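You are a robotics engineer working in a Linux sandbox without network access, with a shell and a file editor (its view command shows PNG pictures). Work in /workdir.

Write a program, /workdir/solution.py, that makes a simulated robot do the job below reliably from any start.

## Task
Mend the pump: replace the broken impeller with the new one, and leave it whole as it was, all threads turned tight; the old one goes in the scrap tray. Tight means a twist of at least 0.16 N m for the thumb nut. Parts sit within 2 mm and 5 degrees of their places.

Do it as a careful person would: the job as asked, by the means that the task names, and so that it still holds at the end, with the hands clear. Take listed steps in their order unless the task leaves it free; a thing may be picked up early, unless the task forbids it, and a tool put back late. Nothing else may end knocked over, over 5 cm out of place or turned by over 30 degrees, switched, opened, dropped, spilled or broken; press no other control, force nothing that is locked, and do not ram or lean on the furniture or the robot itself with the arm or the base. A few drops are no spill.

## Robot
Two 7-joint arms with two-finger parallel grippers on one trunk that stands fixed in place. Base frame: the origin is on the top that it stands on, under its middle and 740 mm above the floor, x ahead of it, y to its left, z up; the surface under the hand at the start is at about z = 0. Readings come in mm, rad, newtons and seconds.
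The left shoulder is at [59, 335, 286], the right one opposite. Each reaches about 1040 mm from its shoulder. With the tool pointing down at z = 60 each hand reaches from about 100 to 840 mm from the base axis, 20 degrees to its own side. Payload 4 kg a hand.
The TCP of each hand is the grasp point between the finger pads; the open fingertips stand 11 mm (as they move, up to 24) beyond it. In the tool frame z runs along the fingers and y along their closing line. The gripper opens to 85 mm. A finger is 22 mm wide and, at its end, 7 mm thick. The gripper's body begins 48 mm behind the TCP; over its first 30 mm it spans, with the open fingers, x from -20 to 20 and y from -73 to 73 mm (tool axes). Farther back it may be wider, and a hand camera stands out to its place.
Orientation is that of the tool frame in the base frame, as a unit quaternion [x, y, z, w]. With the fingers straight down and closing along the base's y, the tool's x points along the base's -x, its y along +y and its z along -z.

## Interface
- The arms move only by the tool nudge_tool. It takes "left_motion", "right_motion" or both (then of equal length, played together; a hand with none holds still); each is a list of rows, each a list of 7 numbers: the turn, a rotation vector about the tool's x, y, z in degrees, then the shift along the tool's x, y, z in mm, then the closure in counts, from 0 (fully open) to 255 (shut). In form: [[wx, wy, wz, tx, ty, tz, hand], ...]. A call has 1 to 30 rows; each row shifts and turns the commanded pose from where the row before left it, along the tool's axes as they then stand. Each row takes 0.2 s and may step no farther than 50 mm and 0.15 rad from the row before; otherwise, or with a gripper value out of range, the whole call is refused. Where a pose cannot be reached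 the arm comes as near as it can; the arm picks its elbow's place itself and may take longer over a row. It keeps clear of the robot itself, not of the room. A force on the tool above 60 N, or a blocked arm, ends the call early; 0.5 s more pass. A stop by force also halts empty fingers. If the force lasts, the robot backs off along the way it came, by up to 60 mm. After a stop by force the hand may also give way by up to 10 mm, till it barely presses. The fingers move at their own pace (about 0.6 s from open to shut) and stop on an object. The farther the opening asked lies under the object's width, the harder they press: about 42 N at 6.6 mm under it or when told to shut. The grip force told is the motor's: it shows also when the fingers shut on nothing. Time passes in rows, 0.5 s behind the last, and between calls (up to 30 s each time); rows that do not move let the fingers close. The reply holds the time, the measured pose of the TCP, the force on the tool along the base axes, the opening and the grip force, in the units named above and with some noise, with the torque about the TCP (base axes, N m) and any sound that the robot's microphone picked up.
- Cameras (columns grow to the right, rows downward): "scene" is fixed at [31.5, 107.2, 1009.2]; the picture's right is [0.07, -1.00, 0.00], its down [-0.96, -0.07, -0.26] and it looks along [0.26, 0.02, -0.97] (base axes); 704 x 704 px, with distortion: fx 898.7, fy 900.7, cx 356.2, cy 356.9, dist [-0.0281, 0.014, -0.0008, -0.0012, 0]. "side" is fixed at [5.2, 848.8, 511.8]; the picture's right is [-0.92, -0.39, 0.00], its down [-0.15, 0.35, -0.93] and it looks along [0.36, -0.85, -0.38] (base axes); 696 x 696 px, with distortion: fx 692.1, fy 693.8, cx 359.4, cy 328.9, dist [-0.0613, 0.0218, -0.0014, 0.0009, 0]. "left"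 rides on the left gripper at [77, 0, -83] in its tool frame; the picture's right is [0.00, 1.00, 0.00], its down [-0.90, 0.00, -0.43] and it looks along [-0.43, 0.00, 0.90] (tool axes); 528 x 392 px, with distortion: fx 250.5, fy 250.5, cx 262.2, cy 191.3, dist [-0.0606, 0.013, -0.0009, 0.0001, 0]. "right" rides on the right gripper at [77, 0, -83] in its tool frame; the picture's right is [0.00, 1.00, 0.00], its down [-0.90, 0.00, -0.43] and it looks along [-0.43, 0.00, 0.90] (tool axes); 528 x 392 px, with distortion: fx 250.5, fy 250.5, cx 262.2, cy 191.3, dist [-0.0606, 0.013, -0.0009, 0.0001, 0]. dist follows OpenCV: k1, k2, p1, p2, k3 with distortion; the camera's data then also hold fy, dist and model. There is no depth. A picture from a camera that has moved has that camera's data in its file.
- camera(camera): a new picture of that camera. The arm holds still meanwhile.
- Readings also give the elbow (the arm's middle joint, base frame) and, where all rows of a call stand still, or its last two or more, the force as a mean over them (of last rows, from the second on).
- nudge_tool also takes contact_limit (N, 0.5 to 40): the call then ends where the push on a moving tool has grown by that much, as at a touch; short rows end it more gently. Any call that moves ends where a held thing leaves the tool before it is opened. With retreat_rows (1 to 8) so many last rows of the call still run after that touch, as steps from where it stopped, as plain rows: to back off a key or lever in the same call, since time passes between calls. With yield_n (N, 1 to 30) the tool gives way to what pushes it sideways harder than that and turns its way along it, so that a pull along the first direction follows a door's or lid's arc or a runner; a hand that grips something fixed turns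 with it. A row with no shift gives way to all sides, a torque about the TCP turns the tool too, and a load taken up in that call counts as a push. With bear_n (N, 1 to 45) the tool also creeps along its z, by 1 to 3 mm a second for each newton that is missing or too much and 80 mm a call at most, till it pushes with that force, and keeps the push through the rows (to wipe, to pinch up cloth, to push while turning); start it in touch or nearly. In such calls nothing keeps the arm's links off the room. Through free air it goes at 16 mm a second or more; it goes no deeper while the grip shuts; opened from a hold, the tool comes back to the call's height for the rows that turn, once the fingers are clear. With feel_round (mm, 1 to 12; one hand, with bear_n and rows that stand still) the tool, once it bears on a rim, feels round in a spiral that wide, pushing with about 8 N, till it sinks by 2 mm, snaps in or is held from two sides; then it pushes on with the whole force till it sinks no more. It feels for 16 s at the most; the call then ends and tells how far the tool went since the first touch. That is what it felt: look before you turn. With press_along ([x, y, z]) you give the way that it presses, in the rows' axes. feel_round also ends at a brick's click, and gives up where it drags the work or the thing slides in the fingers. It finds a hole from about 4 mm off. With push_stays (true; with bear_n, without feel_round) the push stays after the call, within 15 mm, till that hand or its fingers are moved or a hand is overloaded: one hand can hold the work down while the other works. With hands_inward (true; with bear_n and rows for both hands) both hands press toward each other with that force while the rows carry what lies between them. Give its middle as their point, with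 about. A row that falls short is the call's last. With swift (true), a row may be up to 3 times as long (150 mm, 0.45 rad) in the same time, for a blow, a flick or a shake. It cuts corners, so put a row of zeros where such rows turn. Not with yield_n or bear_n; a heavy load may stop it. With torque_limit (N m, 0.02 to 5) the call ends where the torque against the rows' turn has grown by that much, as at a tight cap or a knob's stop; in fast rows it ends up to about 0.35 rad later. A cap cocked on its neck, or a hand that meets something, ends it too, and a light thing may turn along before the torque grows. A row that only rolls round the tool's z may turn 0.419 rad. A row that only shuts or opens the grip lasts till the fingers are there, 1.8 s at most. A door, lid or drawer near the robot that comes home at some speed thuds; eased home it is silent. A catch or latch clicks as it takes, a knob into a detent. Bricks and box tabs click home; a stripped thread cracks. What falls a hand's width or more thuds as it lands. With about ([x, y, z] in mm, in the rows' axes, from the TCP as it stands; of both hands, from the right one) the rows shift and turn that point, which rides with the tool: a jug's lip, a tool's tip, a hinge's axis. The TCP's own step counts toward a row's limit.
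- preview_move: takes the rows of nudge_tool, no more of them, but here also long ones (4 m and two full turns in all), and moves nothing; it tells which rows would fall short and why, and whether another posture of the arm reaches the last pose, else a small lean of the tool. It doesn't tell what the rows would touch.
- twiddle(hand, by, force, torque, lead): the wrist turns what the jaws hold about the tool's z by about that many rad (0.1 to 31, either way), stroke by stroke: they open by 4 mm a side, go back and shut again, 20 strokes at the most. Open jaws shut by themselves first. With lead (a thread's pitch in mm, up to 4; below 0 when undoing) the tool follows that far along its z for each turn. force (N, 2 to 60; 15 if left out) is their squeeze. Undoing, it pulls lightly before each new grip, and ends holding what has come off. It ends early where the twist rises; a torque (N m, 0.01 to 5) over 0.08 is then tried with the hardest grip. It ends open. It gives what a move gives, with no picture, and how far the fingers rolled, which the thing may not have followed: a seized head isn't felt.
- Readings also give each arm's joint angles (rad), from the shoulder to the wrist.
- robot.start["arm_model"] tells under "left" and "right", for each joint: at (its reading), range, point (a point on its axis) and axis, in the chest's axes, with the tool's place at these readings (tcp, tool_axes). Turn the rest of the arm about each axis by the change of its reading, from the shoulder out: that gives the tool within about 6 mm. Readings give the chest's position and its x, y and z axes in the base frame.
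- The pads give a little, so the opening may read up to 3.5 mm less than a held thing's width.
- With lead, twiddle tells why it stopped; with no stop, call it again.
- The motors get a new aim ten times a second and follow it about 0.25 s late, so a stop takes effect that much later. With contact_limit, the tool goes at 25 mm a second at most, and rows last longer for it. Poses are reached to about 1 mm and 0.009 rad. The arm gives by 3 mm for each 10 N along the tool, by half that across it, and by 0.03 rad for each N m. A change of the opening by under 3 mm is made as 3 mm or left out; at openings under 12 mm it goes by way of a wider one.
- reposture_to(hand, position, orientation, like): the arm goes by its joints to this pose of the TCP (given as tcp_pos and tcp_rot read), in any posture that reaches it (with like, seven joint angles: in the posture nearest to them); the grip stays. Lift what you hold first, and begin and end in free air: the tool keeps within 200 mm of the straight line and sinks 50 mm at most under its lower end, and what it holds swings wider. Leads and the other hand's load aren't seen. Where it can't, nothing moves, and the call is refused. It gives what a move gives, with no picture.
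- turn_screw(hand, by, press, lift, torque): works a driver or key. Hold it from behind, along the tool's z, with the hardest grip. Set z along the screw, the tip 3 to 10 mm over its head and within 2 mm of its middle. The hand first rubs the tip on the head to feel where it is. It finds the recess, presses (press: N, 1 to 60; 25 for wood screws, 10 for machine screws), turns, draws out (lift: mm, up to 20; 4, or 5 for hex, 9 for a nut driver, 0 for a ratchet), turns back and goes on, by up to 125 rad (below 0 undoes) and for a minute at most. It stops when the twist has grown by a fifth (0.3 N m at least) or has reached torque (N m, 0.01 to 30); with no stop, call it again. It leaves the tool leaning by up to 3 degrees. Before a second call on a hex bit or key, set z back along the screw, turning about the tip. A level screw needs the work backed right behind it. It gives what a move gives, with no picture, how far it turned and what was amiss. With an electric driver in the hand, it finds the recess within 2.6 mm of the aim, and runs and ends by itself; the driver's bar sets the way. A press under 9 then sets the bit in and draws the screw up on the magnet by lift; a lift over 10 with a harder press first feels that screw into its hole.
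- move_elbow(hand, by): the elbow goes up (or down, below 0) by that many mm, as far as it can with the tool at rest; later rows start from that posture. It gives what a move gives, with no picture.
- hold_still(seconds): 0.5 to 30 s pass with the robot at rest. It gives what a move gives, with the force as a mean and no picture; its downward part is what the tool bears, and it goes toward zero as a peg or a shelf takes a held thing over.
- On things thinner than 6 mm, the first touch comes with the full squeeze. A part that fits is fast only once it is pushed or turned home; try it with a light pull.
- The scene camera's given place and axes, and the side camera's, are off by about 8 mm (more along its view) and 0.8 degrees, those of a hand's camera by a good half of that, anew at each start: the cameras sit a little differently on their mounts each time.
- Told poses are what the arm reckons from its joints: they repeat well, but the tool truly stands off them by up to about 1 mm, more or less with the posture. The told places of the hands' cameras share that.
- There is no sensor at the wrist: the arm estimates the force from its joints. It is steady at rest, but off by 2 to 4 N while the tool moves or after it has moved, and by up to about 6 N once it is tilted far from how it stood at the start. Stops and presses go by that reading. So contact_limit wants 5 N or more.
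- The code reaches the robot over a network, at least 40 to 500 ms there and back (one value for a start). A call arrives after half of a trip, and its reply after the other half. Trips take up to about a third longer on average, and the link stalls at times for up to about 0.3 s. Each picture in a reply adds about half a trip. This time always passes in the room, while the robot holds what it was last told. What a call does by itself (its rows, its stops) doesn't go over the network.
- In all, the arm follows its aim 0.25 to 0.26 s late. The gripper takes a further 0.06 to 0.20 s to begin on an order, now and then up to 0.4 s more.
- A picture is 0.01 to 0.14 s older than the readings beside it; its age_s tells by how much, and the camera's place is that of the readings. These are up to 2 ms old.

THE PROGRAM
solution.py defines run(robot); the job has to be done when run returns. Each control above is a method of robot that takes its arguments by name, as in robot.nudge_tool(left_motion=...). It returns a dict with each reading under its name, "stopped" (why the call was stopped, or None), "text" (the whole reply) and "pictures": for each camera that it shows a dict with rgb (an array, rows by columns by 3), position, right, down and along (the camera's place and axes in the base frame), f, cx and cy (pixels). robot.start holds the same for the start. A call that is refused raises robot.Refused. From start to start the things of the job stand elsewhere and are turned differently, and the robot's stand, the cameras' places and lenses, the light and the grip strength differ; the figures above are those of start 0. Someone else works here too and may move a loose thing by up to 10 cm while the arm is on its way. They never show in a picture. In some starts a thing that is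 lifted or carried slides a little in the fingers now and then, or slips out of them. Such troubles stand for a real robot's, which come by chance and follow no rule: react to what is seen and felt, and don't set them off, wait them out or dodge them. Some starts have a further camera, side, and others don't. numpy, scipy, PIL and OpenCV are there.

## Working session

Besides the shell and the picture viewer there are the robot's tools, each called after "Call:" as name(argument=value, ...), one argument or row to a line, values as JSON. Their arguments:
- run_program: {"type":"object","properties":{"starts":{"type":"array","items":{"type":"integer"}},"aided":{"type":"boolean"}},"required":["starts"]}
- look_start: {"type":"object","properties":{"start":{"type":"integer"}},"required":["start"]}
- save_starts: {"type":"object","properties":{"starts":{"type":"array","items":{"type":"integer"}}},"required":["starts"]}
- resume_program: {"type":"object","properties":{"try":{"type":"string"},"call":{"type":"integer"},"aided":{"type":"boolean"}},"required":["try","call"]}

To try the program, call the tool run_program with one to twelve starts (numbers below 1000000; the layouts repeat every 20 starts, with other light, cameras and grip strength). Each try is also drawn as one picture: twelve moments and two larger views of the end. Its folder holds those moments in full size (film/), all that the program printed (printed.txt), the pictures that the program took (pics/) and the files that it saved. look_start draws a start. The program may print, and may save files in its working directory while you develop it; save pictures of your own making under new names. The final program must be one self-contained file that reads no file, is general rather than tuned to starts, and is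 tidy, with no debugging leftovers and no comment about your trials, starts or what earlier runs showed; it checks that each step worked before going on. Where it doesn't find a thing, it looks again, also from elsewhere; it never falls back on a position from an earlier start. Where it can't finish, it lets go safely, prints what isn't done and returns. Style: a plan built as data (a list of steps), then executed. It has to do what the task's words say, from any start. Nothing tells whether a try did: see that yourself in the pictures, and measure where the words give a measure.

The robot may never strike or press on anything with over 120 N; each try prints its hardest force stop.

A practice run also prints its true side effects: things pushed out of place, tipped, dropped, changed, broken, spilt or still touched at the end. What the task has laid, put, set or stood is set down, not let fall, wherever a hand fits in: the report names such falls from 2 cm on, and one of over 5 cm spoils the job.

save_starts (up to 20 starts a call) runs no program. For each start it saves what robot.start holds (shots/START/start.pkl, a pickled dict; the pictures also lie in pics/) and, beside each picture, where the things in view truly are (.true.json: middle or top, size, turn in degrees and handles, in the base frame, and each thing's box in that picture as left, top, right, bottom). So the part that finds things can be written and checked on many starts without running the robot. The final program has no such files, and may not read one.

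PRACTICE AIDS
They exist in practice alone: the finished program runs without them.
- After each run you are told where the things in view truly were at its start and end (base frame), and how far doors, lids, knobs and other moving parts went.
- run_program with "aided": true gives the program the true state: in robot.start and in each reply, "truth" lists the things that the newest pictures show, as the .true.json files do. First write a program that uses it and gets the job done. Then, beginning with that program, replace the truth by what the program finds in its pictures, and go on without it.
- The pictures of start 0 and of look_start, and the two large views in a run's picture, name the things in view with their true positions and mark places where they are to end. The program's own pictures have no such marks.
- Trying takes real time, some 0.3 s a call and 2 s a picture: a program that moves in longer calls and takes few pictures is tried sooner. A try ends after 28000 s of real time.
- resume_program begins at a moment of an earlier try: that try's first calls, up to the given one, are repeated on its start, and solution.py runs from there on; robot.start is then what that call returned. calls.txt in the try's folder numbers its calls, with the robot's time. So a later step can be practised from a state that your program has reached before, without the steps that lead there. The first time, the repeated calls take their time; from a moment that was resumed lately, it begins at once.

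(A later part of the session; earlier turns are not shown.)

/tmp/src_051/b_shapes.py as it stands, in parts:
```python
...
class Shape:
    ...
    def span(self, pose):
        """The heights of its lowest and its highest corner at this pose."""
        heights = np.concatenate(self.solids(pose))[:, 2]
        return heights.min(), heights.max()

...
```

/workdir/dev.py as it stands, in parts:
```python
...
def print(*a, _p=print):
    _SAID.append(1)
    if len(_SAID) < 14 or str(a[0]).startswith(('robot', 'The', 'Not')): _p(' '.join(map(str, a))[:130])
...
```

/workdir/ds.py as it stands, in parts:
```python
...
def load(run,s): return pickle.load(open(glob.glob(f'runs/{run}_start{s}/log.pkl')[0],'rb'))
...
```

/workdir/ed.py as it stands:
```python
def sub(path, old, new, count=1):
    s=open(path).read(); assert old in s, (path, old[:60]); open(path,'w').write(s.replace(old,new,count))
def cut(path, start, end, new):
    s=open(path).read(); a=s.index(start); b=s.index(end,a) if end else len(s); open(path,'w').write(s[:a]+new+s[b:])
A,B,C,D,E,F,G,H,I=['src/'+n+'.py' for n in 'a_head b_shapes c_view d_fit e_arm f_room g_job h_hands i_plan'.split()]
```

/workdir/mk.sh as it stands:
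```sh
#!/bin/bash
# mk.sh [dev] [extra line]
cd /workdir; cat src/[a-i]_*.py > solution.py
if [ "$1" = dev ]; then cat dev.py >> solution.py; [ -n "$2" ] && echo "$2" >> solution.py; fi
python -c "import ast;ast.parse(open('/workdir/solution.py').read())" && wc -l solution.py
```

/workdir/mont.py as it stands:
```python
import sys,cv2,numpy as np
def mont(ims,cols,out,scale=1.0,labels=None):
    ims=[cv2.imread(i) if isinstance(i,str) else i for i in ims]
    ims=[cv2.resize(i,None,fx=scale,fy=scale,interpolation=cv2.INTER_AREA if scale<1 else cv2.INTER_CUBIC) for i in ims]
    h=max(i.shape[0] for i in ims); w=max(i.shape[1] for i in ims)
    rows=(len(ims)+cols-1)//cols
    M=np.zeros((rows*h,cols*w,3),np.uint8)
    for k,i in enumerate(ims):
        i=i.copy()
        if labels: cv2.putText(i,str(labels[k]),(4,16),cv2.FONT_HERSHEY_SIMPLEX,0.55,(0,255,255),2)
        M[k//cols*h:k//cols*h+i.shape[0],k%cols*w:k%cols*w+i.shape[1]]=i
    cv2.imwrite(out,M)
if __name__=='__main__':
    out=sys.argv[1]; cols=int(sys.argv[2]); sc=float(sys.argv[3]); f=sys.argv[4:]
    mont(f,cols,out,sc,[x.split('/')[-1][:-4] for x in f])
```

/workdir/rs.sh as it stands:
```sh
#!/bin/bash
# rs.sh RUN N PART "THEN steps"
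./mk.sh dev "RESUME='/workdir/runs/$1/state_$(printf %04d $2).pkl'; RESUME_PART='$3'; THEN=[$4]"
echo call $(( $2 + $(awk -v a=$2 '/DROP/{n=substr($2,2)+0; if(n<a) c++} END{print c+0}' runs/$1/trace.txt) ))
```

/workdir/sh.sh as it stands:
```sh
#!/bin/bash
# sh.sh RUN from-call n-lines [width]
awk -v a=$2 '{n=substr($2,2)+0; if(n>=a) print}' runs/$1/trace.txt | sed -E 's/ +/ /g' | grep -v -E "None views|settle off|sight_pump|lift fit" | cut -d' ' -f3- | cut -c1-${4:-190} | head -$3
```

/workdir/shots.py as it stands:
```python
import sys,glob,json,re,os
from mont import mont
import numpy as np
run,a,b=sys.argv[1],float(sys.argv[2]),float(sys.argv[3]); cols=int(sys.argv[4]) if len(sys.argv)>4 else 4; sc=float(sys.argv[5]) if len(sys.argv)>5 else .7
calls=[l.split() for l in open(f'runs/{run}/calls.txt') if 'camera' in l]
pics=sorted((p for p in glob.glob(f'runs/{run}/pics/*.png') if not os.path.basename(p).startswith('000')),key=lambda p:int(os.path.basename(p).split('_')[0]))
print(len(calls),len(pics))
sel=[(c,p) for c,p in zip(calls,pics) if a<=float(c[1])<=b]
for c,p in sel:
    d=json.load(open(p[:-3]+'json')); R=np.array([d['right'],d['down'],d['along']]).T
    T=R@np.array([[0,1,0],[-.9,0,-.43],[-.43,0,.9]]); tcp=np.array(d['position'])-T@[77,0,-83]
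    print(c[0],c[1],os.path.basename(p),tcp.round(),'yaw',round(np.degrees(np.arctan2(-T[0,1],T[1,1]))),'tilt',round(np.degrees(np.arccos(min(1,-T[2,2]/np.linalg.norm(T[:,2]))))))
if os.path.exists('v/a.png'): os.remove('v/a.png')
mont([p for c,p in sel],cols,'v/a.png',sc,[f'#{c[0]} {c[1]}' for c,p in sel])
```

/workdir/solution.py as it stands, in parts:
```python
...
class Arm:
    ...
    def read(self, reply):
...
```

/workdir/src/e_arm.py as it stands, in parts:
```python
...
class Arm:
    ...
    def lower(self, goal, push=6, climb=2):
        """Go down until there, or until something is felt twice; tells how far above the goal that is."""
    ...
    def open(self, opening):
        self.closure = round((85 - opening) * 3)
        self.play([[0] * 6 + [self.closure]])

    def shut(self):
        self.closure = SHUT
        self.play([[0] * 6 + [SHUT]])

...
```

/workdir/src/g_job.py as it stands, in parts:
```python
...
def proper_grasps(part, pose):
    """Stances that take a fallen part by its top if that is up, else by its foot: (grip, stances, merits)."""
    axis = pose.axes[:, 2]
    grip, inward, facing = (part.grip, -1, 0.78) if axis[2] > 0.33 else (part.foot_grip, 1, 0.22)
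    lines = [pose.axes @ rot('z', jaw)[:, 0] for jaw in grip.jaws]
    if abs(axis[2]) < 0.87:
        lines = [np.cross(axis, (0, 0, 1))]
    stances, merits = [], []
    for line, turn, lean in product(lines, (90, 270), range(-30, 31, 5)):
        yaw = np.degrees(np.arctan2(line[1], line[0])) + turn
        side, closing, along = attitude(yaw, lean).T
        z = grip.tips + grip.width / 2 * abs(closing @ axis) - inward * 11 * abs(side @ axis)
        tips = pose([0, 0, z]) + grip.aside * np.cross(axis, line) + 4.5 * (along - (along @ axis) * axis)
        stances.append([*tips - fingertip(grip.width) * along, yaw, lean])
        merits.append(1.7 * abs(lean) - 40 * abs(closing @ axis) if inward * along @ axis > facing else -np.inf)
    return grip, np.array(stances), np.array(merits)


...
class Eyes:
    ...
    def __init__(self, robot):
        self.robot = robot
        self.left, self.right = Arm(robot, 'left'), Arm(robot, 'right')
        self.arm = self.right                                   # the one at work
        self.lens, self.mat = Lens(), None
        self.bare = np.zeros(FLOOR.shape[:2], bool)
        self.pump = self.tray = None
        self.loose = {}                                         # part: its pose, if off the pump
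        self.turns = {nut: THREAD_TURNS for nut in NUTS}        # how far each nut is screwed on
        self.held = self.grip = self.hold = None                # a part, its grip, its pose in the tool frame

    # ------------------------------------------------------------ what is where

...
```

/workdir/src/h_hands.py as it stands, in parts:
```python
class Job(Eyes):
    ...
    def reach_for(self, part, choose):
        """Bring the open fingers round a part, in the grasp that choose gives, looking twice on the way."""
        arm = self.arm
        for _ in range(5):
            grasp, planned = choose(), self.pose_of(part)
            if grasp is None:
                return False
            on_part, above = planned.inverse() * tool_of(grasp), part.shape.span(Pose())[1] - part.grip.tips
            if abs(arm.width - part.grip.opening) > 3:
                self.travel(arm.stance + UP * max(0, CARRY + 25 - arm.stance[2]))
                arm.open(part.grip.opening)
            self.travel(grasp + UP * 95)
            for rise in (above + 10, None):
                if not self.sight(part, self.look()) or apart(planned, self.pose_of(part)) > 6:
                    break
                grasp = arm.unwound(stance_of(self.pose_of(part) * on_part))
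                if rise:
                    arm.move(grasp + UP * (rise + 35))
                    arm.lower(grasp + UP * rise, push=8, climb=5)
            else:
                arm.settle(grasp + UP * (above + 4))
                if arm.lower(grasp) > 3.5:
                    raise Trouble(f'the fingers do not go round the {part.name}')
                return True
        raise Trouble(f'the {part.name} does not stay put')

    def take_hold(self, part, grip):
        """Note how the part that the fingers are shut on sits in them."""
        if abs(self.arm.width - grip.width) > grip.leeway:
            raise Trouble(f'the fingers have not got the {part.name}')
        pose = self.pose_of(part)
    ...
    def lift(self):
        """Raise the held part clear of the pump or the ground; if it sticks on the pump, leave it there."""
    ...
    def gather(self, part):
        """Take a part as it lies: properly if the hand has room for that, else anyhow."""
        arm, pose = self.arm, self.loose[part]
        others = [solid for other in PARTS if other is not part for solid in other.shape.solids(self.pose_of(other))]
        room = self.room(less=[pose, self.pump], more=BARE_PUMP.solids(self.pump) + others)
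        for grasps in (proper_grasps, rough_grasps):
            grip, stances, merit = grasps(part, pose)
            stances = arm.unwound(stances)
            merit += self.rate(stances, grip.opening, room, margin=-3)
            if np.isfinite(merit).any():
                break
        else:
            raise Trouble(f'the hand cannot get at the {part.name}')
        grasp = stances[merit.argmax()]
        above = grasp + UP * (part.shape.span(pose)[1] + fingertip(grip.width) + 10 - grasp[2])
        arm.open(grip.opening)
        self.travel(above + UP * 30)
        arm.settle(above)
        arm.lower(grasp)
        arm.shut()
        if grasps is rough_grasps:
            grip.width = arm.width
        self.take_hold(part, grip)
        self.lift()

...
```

```bash
cd /workdir; for a in "235 100" "237 557" "238 228"; do set -- $a; echo == $1; ./sh.sh 058_start$1 $2 400 | grep -E "ANYWAY|TROUBLE|HOLD|lower short|HANDOVER|== [tpsu][^u]" | sed -E 's/ place=\[[^]]*\]//; s/ q=\[.*//; s/ TRUE.*//; s/ L \[.*//' | head -14; done; python shots.py 058_start237 1185 1206 3 1.0 | tail -4
```

```text
== 235
#102 ** TROUBLE the fingers are empty [play < move < travel < set_down < unscrew]
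#112 ANYWAY thumb nut s=0.11 n=24 at=[ 354.2 -138. 137.6] tilt=82 yaw=-3 low=127.3
#118 ANYWAY thumb nut s=0.13 n=25 at=[362.6 -90.2 59.6] tilt=179 yaw=-180 low=38.9
#128 ANYWAY thumb nut s=0.85 n=140 at=[437.2 -80.5 11. ] tilt=91 yaw=148 low=-0.9
#136 HOLD thumb nut 1 hold=[ 5.2 -10.7 16.7] w=21.3 ff=41.0 stance=[444.2 -72.4 28.5 -45. 19.9]
#141 lower short=4.1 off=[0.1 0.3] F=[-1.1 1. 2.1]
#152 ANYWAY thumb nut s=0.78 n=143 at=[319.2 42.4 11.4] tilt=89 yaw=-30 low=-0.1
#158 ** TROUBLE the fingers are empty [play < shut < gather < stand_up < recover]
#168 ANYWAY thumb nut s=0.00 n=0 at=[324.2 47.6 22. ] tilt=135 yaw=-120 low=-0.8
#178 ANYWAY thumb nut s=0.83 n=164 at=[366.2 68.6 5. ] tilt=60 yaw=-2 low=-1.1
#188 HOLD thumb nut 1 hold=[12.7 -0. 22.4] w=23.7 ff=40.6 stance=[379.2 72. 27.5 15.3 0.1]
#193 lower short=4.1 off=[-0.1 0.2] F=[0.3 0.4 1.8]
#204 ANYWAY thumb nut s=0.86 n=190 at=[309.3 19. 5.3] tilt=60 yaw=62 low=-0.8
#210 HOLD thumb nut 1 hold=[-8. 0.3 31. ] w=23.7 ff=40.7 stance=[ 324.3 34.3 30. -133.9 25. ]
== 237
#557 ** TROUBLE the fingers are empty [play < move < travel < line_up < guide_in < put_on]
#567 ANYWAY lock cap s=0.98 n=126 at=[345.2 96.5 8.8] tilt=89 yaw=-82 low=0.9
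#576 ** TROUBLE the fingers are empty [play < shut < gather < stand_up < recover]
#586 ANYWAY lock cap s=0.00 n=0 at=[347.9 101.6 1.2] tilt=0 yaw=0 low=1.2
#597 ANYWAY lock cap s=0.95 n=103 at=[423.4 62.8 8.3] tilt=94 yaw=175 low=-0.4
#606 HOLD lock cap hold=[-7.6 0.2 20.5] w=16.0 ff=34.7 stance=[413.3 63.9 27.2 -7.6 10.4]
#620 HANDOVER right back:
#629 lower short=6.9 off=[-0.3 0.2] F=[1.5 1.3 0.6]
#642 ANYWAY lock cap s=1.00 n=109 at=[339.5 100.9 1.1] tilt=3 yaw=-119 low=0.8
#654 HOLD lock cap hold=[ 0.3 -0.1 25.3] w=15.6 ff=34.7 stance=[340.1 100.5 25.3 -75.2 -0.4]
#665 lower short=10.9 off=[ 0.1 -0.4] F=[ 0.8 -0.2 1.2]
#681 HOLD coin trap hold=[-0.5 -0.4 41.8] w=58.0 ff=34.6 stance=[300. 210.6 41.9 -71.2 0.3]
#683 ** TROUBLE the fingers are empty [play < move < travel < line_up < guide_in < put_on]
#693 ANYWAY coin trap s=0.03 n=14 at=[275. 71.8 23.4] tilt=45 yaw=-151 low=2.9
== 238
#228 HOLD thumb nut 3 hold=[-0.5 0.1 28.4] w=23.6 ff=39.5 stance=[ 199.1 -141.9 147.6 -2.7 -0.3]
#231 ** TROUBLE the fingers are empty [play < move < travel < set_down < unscrew]
#241 ANYWAY thumb nut s=0.52 n=80 at=[ 312.8 -100.9 12.3] tilt=90 yaw=-66 low=0.7
#246 lower short=11.5 off=[0.2 0.3] F=[-1.1 -1.1 2.2]
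#248 HOLD thumb nut 3 hold=[-15.3 -1.8 27.6] w=21.2 ff=40.3 stance=[ 326.3 -93.8 39.9 -149.9 -0.1]
#250 ** TROUBLE the fingers are empty [play < move < lift < free_hands < stand_up < recover]
#260 ANYWAY thumb nut s=0.79 n=96 at=[314.7 -98.7 12.7] tilt=86 yaw=44 low=1.7
#267 ANYWAY thumb nut s=0.79 n=174 at=[ 315.2 -100.7 11.8] tilt=90 yaw=144 low=0.0
#272 lower short=12.3 off=[-1.2 0.1] F=[-2.2 -1.2 1.4]
#273 ** TROUBLE the fingers are empty [play < shut < gather < stand_up < recover]
#283 ANYWAY thumb nut s=0.77 n=171 at=[314.3 -97. 11.6] tilt=90 yaw=125 low=-0.0
#291 lower short=12.3 off=[-0.7 -0.2] F=[-1.6 -1.4 1.5]
#293 HOLD thumb nut 3 hold=[-15.6 0.2 27.5] w=21.6 ff=39.3 stance=[ 327.4 -89.2 39.1 -150.1 -0.1]
#298 lower short=5.2 off=[-0.1 0.1] F=[ 0.1 -0.7 1.3]
206 206Traceback (most recent call last):
  File "/workdir/shots.py", line 14, in <module>
    mont([p for c,p in sel],cols,'v/a.png',sc,[f'#{c[0]} {c[1]}' for c,p in sel])
    ~~~~^^^^^^^^^^^^^^^^^^^^^^^^^^^^^^^^^^^^^^^^^^^^^^^^^^^^^^^^^^^^^^^^^^^^^^^^^
  File "/workdir/mont.py", line 5, in mont
    h=max(i.shape[0] for i in ims); w=max(i.shape[1] for i in ims)
ValueError: max() iterable argument is empty
```

```bash
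cd /workdir; cat > e25.py <<'E'
from ed import *
sub(G,"+ 4.5 * (along - (along @ axis) * axis)\n","+ 7.5 * (along - (along @ axis) * axis)\n        tips[2] = max(tips[2], part.shape.span(pose)[0] - 1 + 11 * abs(side[2]))\n")
sub(G,"        self.held = self.grip = self.hold = None                # a part, its grip, its pose in the tool frame\n",
"        self.held = self.grip = self.hold = None                # a part, its grip, its pose in the tool frame\n        self.misses = 0                                         # grasps at a fallen part that failed in a row\n")
sub(H,'''        """Take a part as it lies: properly if the hand has room for that, else anyhow."""''','''        """Take a part as it lies: properly, or anyhow if there is no room for that or it has just failed."""''')
sub(H,"        for grasps in (proper_grasps, rough_grasps):\n","        for grasps in (rough_grasps, proper_grasps) if self.misses % 2 else (proper_grasps, rough_grasps):\n")
sub(H,'''        arm.lower(grasp)
        arm.shut()
        if grasps is rough_grasps:
            grip.width = arm.width
        self.take_hold(part, grip)
        self.lift()
''','''        arm.lower(grasp)
        self.misses += 1
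        arm.shut()
        if grasps is rough_grasps:
            grip.width = arm.width
        self.take_hold(part, grip)
        self.lift()
        self.misses = 0
''')
E
python e25.py; awk 'length>120' src/*.py;  ./rs.sh 058_start236 417 'lock cap' ""
```

```text
1777 solution.py
call 420
```

Call:
resume_program(
  try="058_start236",
  call=420,
  aided=true,
)

```text
start 236: the program ran to its end; ended at 1795 s after 391 calls; force stops 0; side effects: none; picture: runs/059_start236/film.png
truly, at the start (base frame, mm): pump motor middle [309.0, -59.0, 61.0], turned -84.0 degrees; new impeller middle [316.0, -232.0, 8.0], turned -31.0 degrees; coin trap middle [309.0, -59.0, 86.0], turned -84.0 degrees; pump housing middle [311.0, -75.0, 97.0], turned -84.0 degrees; clamp ring middle [308.0, -47.0, 116.0], turned -84.0 degrees; lock cap middle [309.0, -59.0, 94.0], turned -84.0 degrees; thumb nut middle [356.0, -80.0, 123.0], turned -84.0 degrees; thumb nut middle [304.0, -8.0, 123.0], turned -84.0 degrees; thumb nut middle [268.0, -88.0, 123.0], turned -84.0 degrees; broken impeller middle [309.0, -59.0, 79.0], turned -84.0 degrees; scrap tray top [147.0, 62.0, 4.0], turned -75.0 degrees; prize wheel leaflet middle [675.0, -187.0, 133.0], turned 0.0 degrees; wheel stand middle [531.0, -410.0, 50.0], turned 0.0 degrees; pump leaflet middle [589.0, 140.0, 133.0], turned -90.0 degrees; wheel disc middle [290.0, -395.0, 16.0], turned 14.0 degrees; pointer post middle [450.0, -530.0, 30.0], turned 0.0 degrees
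truly, at the end (base frame, mm): pump motor middle [309.0, -59.0, 61.0], turned -83.0 degrees; new impeller middle [316.0, -232.0, 8.0], turned -31.0 degrees; coin trap middle [240.0, 120.0, 20.0], turned -114.0 degrees; pump housing middle [129.0, -73.0, 31.0], turned -54.0 degrees; clamp ring middle [399.0, 105.0, 8.0], turned -24.0 degrees; lock cap middle [340.0, -53.0, 76.0], turned -69.0 degrees; thumb nut middle [270.0, 61.0, 11.0], turned -4.0 degrees; thumb nut middle [180.0, -30.0, 11.0], turned 56.0 degrees; thumb nut middle [339.0, 70.0, 11.0], turned 121.0 degrees; broken impeller middle [309.0, -59.0, 79.0], turned -113.0 degrees; scrap tray top [147.0, 62.0, 4.0], turned -75.0 degrees; fountain base middle [338.0, 490.0, 40.0], turned -90.0 degrees; auger middle [230.0, 640.0, 79.0], turned -70.0 degrees; medium tier middle [253.0, 320.0, 13.0], turned -90.0 degrees; auger nut middle [215.0, 570.0, 12.0], turned -90.0 degrees; prize wheel leaflet middle [675.0, -187.0, 133.0], turned 0.0 degrees
972 Could not recover: the fingers are empty
1029 Could not put things right: the fingers are empty
1084 Could not put things right: the fingers have not got the lock cap
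1140 Could not put things right: the fingers are empty
1194 Could not recover: the fingers are empty
1250 Could not put things right: the fingers are empty
1306 Could not put things right: the fingers are empty
1362 Could not put things right: the fingers are empty
1415 Could not recover: the fingers are empty
1468 Could not put things right: the fingers are empty
1519 Could not put things right: the fingers are empty
1573 Could not put things right: the fingers are empty
1623 Could not recover: the fingers are empty
Not done: recover
robot 1795 s, real 433 s, cpu 76, calls 391, pictures 101
```

```bash
cd /workdir; cat > key.sh <<'E'
#!/bin/bash
./sh.sh $1 ${2:-0} 2000 230| grep -E "ANYWAY|TROUBLE|HOLD|lower short|HANDOVER|DROP" | sed -E 's/ place=\[[^]]*\]//; s/ q=\[.*//; s/ L \[.*//' | cut -c1-${4:-140} | head -${3:-14}
E
chmod +x key.sh; ./key.sh 059_start236; ./rs.sh 058_start237 557 'lock cap' ""
```

```text
#10 ANYWAY lock cap s=0.21 n=36 at=[296.7 -62.6 107.4] tilt=134 yaw=-179 low=93.5 TRUE [([335.0, -40.0, 75.0], 117)]
#16 ANYWAY lock cap s=0.23 n=40 at=[296.9 -62.8 108.5] tilt=134 yaw=-180 low=94.7 TRUE [([335.0, -40.0, 75.0], 117)]
#26 ANYWAY lock cap s=0.76 n=126 at=[331.1 -43.8 79.1] tilt=125 yaw=-92 low=66.0 TRUE [([335.0, -40.0, 75.0], 117)]
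#35 ** TROUBLE the fingers are empty [play < shut < gather < stand_up < recover]
#45 ANYWAY lock cap s=0.21 n=32 at=[301.6 -65.5 100.7] tilt=123 yaw=153 low=87.8 TRUE [([335.0, -40.0, 76.0], 114)]
#51 ANYWAY lock cap s=0.90 n=98 at=[338.9 -37.9 72.9] tilt=60 yaw=178 low=66.1 TRUE [([335.0, -40.0, 76.0], 114)]
#59 lower short=9.4 off=[0.6 0.6] F=[-0.6 0.7 0.1]
#60 ** TROUBLE the fingers are empty [play < shut < gather < stand_up < recover]
#70 ANYWAY lock cap s=0.22 n=31 at=[315.2 -67.5 110. ] tilt=92 yaw=-28 low=101.7 TRUE [([336.0, -42.0, 75.0], 120)]
#76 ANYWAY lock cap s=0.80 n=131 at=[332.1 -45.6 79.2] tilt=128 yaw=-117 low=65.8 TRUE [([336.0, -42.0, 75.0], 120)]
#84 ** TROUBLE the fingers have not got the lock cap [take_hold < new < gather < stand_up < recover]
#94 ANYWAY lock cap s=0.19 n=29 at=[300.6 -64.9 100. ] tilt=117 yaw=-62 low=87.9 TRUE [([335.0, -41.0, 76.0], 114)]
#100 ANYWAY lock cap s=0.82 n=90 at=[339.6 -39.1 72.4] tilt=58 yaw=178 low=65.7 TRUE [([335.0, -41.0, 76.0], 114)]
#108 lower short=9.8 off=[ 0.2 -0.3] F=[-0.3 0.5 0.2]
1777 solution.py
call 560
```

Call:
resume_program(
  try="058_start237",
  call=560,
  aided=true,
)

```text
start 237: the program ran to its end; ended at 1461 s after 114 calls; force stops 0; side effects: none; picture: runs/060_start237/film.png
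truly, at the start (base frame, mm): pump motor middle [241.0, 4.0, 61.0], turned -72.0 degrees; new impeller middle [396.0, 156.0, 8.0], turned -25.0 degrees; coin trap middle [241.0, 4.0, 86.0], turned -72.0 degrees; pump housing middle [246.0, -12.0, 97.0], turned -72.0 degrees; clamp ring middle [237.0, 15.0, 116.0], turned -72.0 degrees; lock cap middle [241.0, 4.0, 94.0], turned -72.0 degrees; thumb nut middle [291.0, -6.0, 123.0], turned -72.0 degrees; thumb nut middle [225.0, 53.0, 123.0], turned -72.0 degrees; thumb nut middle [207.0, -34.0, 123.0], turned -72.0 degrees; broken impeller middle [241.0, 4.0, 79.0], turned -72.0 degrees; scrap tray top [182.0, 184.0, 4.0], turned -57.0 degrees; prize wheel leaflet middle [675.0, -87.0, 133.0], turned 0.0 degrees; wheel stand middle [531.0, -310.0, 50.0], turned 0.0 degrees; wheel disc middle [290.0, -295.0, 16.0], turned 14.0 degrees; pointer post middle [450.0, -430.0, 30.0], turned 0.0 degrees; pump leaflet middle [589.0, 240.0, 133.0], turned -90.0 degrees
truly, at the end (base frame, mm): pump motor middle [240.0, 4.0, 61.0], turned -71.0 degrees; new impeller middle [240.0, 4.0, 79.0], turned -13.0 degrees; coin trap middle [300.0, 211.0, 20.0], turned -71.0 degrees; pump housing middle [125.0, -74.0, 31.0], turned -71.0 degrees; clamp ring middle [332.0, -139.0, 8.0], turned -102.0 degrees; lock cap middle [339.0, 101.0, 7.0], turned 130.0 degrees; thumb nut middle [360.0, 60.0, 11.0], turned 42.0 degrees; thumb nut middle [380.0, -10.0, 11.0], turned 69.0 degrees; thumb nut middle [280.0, 150.0, 11.0], turned 69.0 degrees; broken impeller middle [182.0, 184.0, 12.0], turned -90.0 degrees; scrap tray top [182.0, 184.0, 4.0], turned -57.0 degrees; scrap tray middle [182.0, 184.0, 11.0], turned -57.0 degrees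; small tier middle [310.0, 295.0, 12.0], turned -90.0 degrees; crown middle [415.0, 290.0, 9.0], turned -90.0 degrees; switch knob middle [220.0, 315.0, 9.0], turned -20.0 degrees; pump leaflet middle [589.0, 240.0, 133.0], turned -90.0 degrees
1203 Could not recover: the fingers are empty
The pump is mended.
robot 1461 s, real 174 s, cpu 16, calls 114, pictures 23
```

```bash
cd /workdir; ./key.sh 060_start237
```

```text
#10 ANYWAY lock cap s=0.98 n=126 at=[345.3 96.5 8.4] tilt=90 yaw=67 low=0.5 TRUE [([351.0, 94.0, 8.0], 90)]
#16 ** TROUBLE the fingers are empty [play < shut < gather < stand_up < recover]
#26 ANYWAY lock cap s=0.00 n=0 at=[352.6 83.6 16.2] tilt=180 yaw=180 low=4.0 TRUE [([430.0, 62.0, 8.0], 90)]
#37 ANYWAY lock cap s=0.97 n=105 at=[423.3 63.2 9.1] tilt=94 yaw=177 low=0.4 TRUE [([430.0, 62.0, 8.0], 90)]
#46 HOLD lock cap hold=[11.4 0.1 16.7] w=16.0 ff=34.0 stance=[431.1 61.3 25.8 -15.2 0.4]
#51 lower short=5.4 off=[-0. 0.2] F=[0.6 1.6 0.7]
#62 ANYWAY lock cap s=0.97 n=124 at=[370.1 130.5 8.7] tilt=90 yaw=71 low=0.8 TRUE [([376.0, 129.0, 8.0], 90)]
#69 HOLD lock cap hold=[-7.1 0. 20.2] w=16.0 ff=34.9 stance=[359.6 133.2 26.4 -16.7 14.6]
#83 HANDOVER right back:
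#92 lower short=6.5 off=[ 0.8 -0.3] F=[0.2 2.2 1.5]
#105 ANYWAY lock cap s=1.00 n=108 at=[339.3 100.9 0.5] tilt=1 yaw=-1 low=0.4 TRUE [([339.0, 101.0, 7.0], 0)]
#114 ANYWAY lock cap s=1.00 n=110 at=[339.3 101.1 0.8] tilt=3 yaw=-121 low=0.4 TRUE [([339.0, 101.0, 7.0], 0)]
```

```bash
cd /workdir; ls runs/059_start236/pics | head -20 | tr '\n' ' '; python - <<'E'
import pickle,glob,os,cv2,numpy as np
m=pickle.load(open('runs/059_start236/meta.pkl','rb'))
pics=sorted((p for p in glob.glob('runs/059_start236/pics/*.png') if not os.path.basename(p).startswith('000')),key=lambda p:int(os.path.basename(p).split('_')[0]))
print(len(m),len(pics)); off=len(pics)-len(m)
sel=[i for i,x in enumerate(m) if 20<x['n']<=26]
ims=[cv2.resize(cv2.imread(pics[i+off])[90:290,160:370],None,fx=2.4,fy=2.4,interpolation=cv2.INTER_CUBIC) for i in sel]
cv2.imwrite('v/a.png',np.hstack(ims))
E
```

```text
480_right.json 480_right.png 482_right.json 482_right.png 484_right.json 484_right.png 487_right.json 487_right.png 489_right.json 489_right.png 491_right.json 491_right.png 493_right.json 493_right.png 495_right.json 495_right.png 497_right.json 497_right.png 499_right.json 499_right.png 101 101
```

View /workdir/v/a.png

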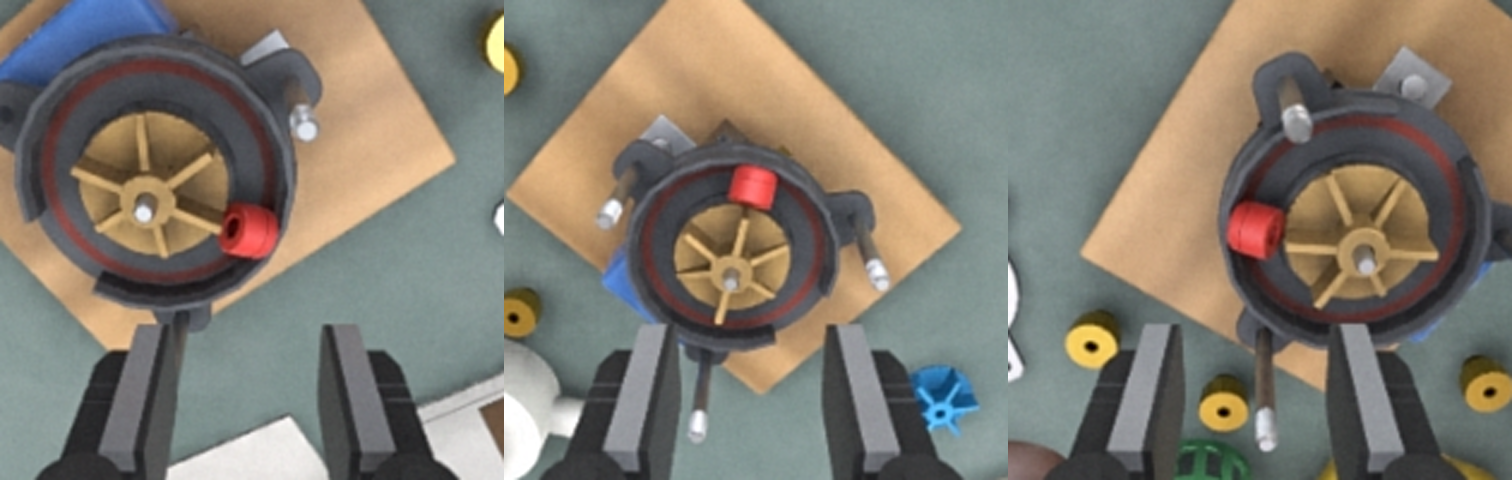

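```bash
cd /workdir; ./mk.sh; cp -r src /tmp/src_061; awk 'length>120' solution.py; python -m pyflakes solution.py 2>&1 | head; python - <<'E'
import ast,re,collections
s=open('/workdir/solution.py').read(); t=ast.parse(s)
names=[n.name for n in ast.walk(t) if isinstance(n,(ast.FunctionDef,ast.ClassDef))]+[x.id for n in t.body if isinstance(n,ast.Assign) for tg in n.targets for x in ast.walk(tg) if isinstance(x,ast.Name)]
print([n for n in names if len(re.findall(r'\b'+n+r'\b',s))<2])
E
tail -3 solution.py
```

```text
1639 solution.py
python3.13: No module named pyflakes
['__call__', '__mul__']
            print('Not done:', '; '.join(words for words, *_ in PLAN[number:]))
            return
    print('The pump is mended.')
```

```bash
cd /workdir; wc -l solution.py; python -c "import ast;ast.parse(open('solution.py').read())"; ls; grep -n "INJECT\|_NATURAL" solution.py | head
```

```text
1639 solution.py
cal016.pkl
col.py
dev.py
dim.py
ds.py
e1.py
e10.py
e11.py
e12.py
e13.py
e14.py
e15.py
e16.py
e17.py
e18.py
e19.py
e2.py
e20.py
e21.py
e22.py
e23.py
e24.py
e25.py
e3.py
e4.py
e5.py
e6.py
e7.py
e8.py
e9.py
ed.py
glob1.py
key.sh
lay.py
lens0.npy
lib0.py
lib1.py
mk.sh
mont.py
nat.py
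pics
rep.py
rl.py
rs.sh
runs
s0.py
sh.sh
shots
shots.py
slides.py
solution.py
src
start0
t1.py
t10.py
t2.py
t3.py
t4.py
t5.py
t6.py
t7.py
t8.py
t9.py
tr.sh
v
vis.py
```

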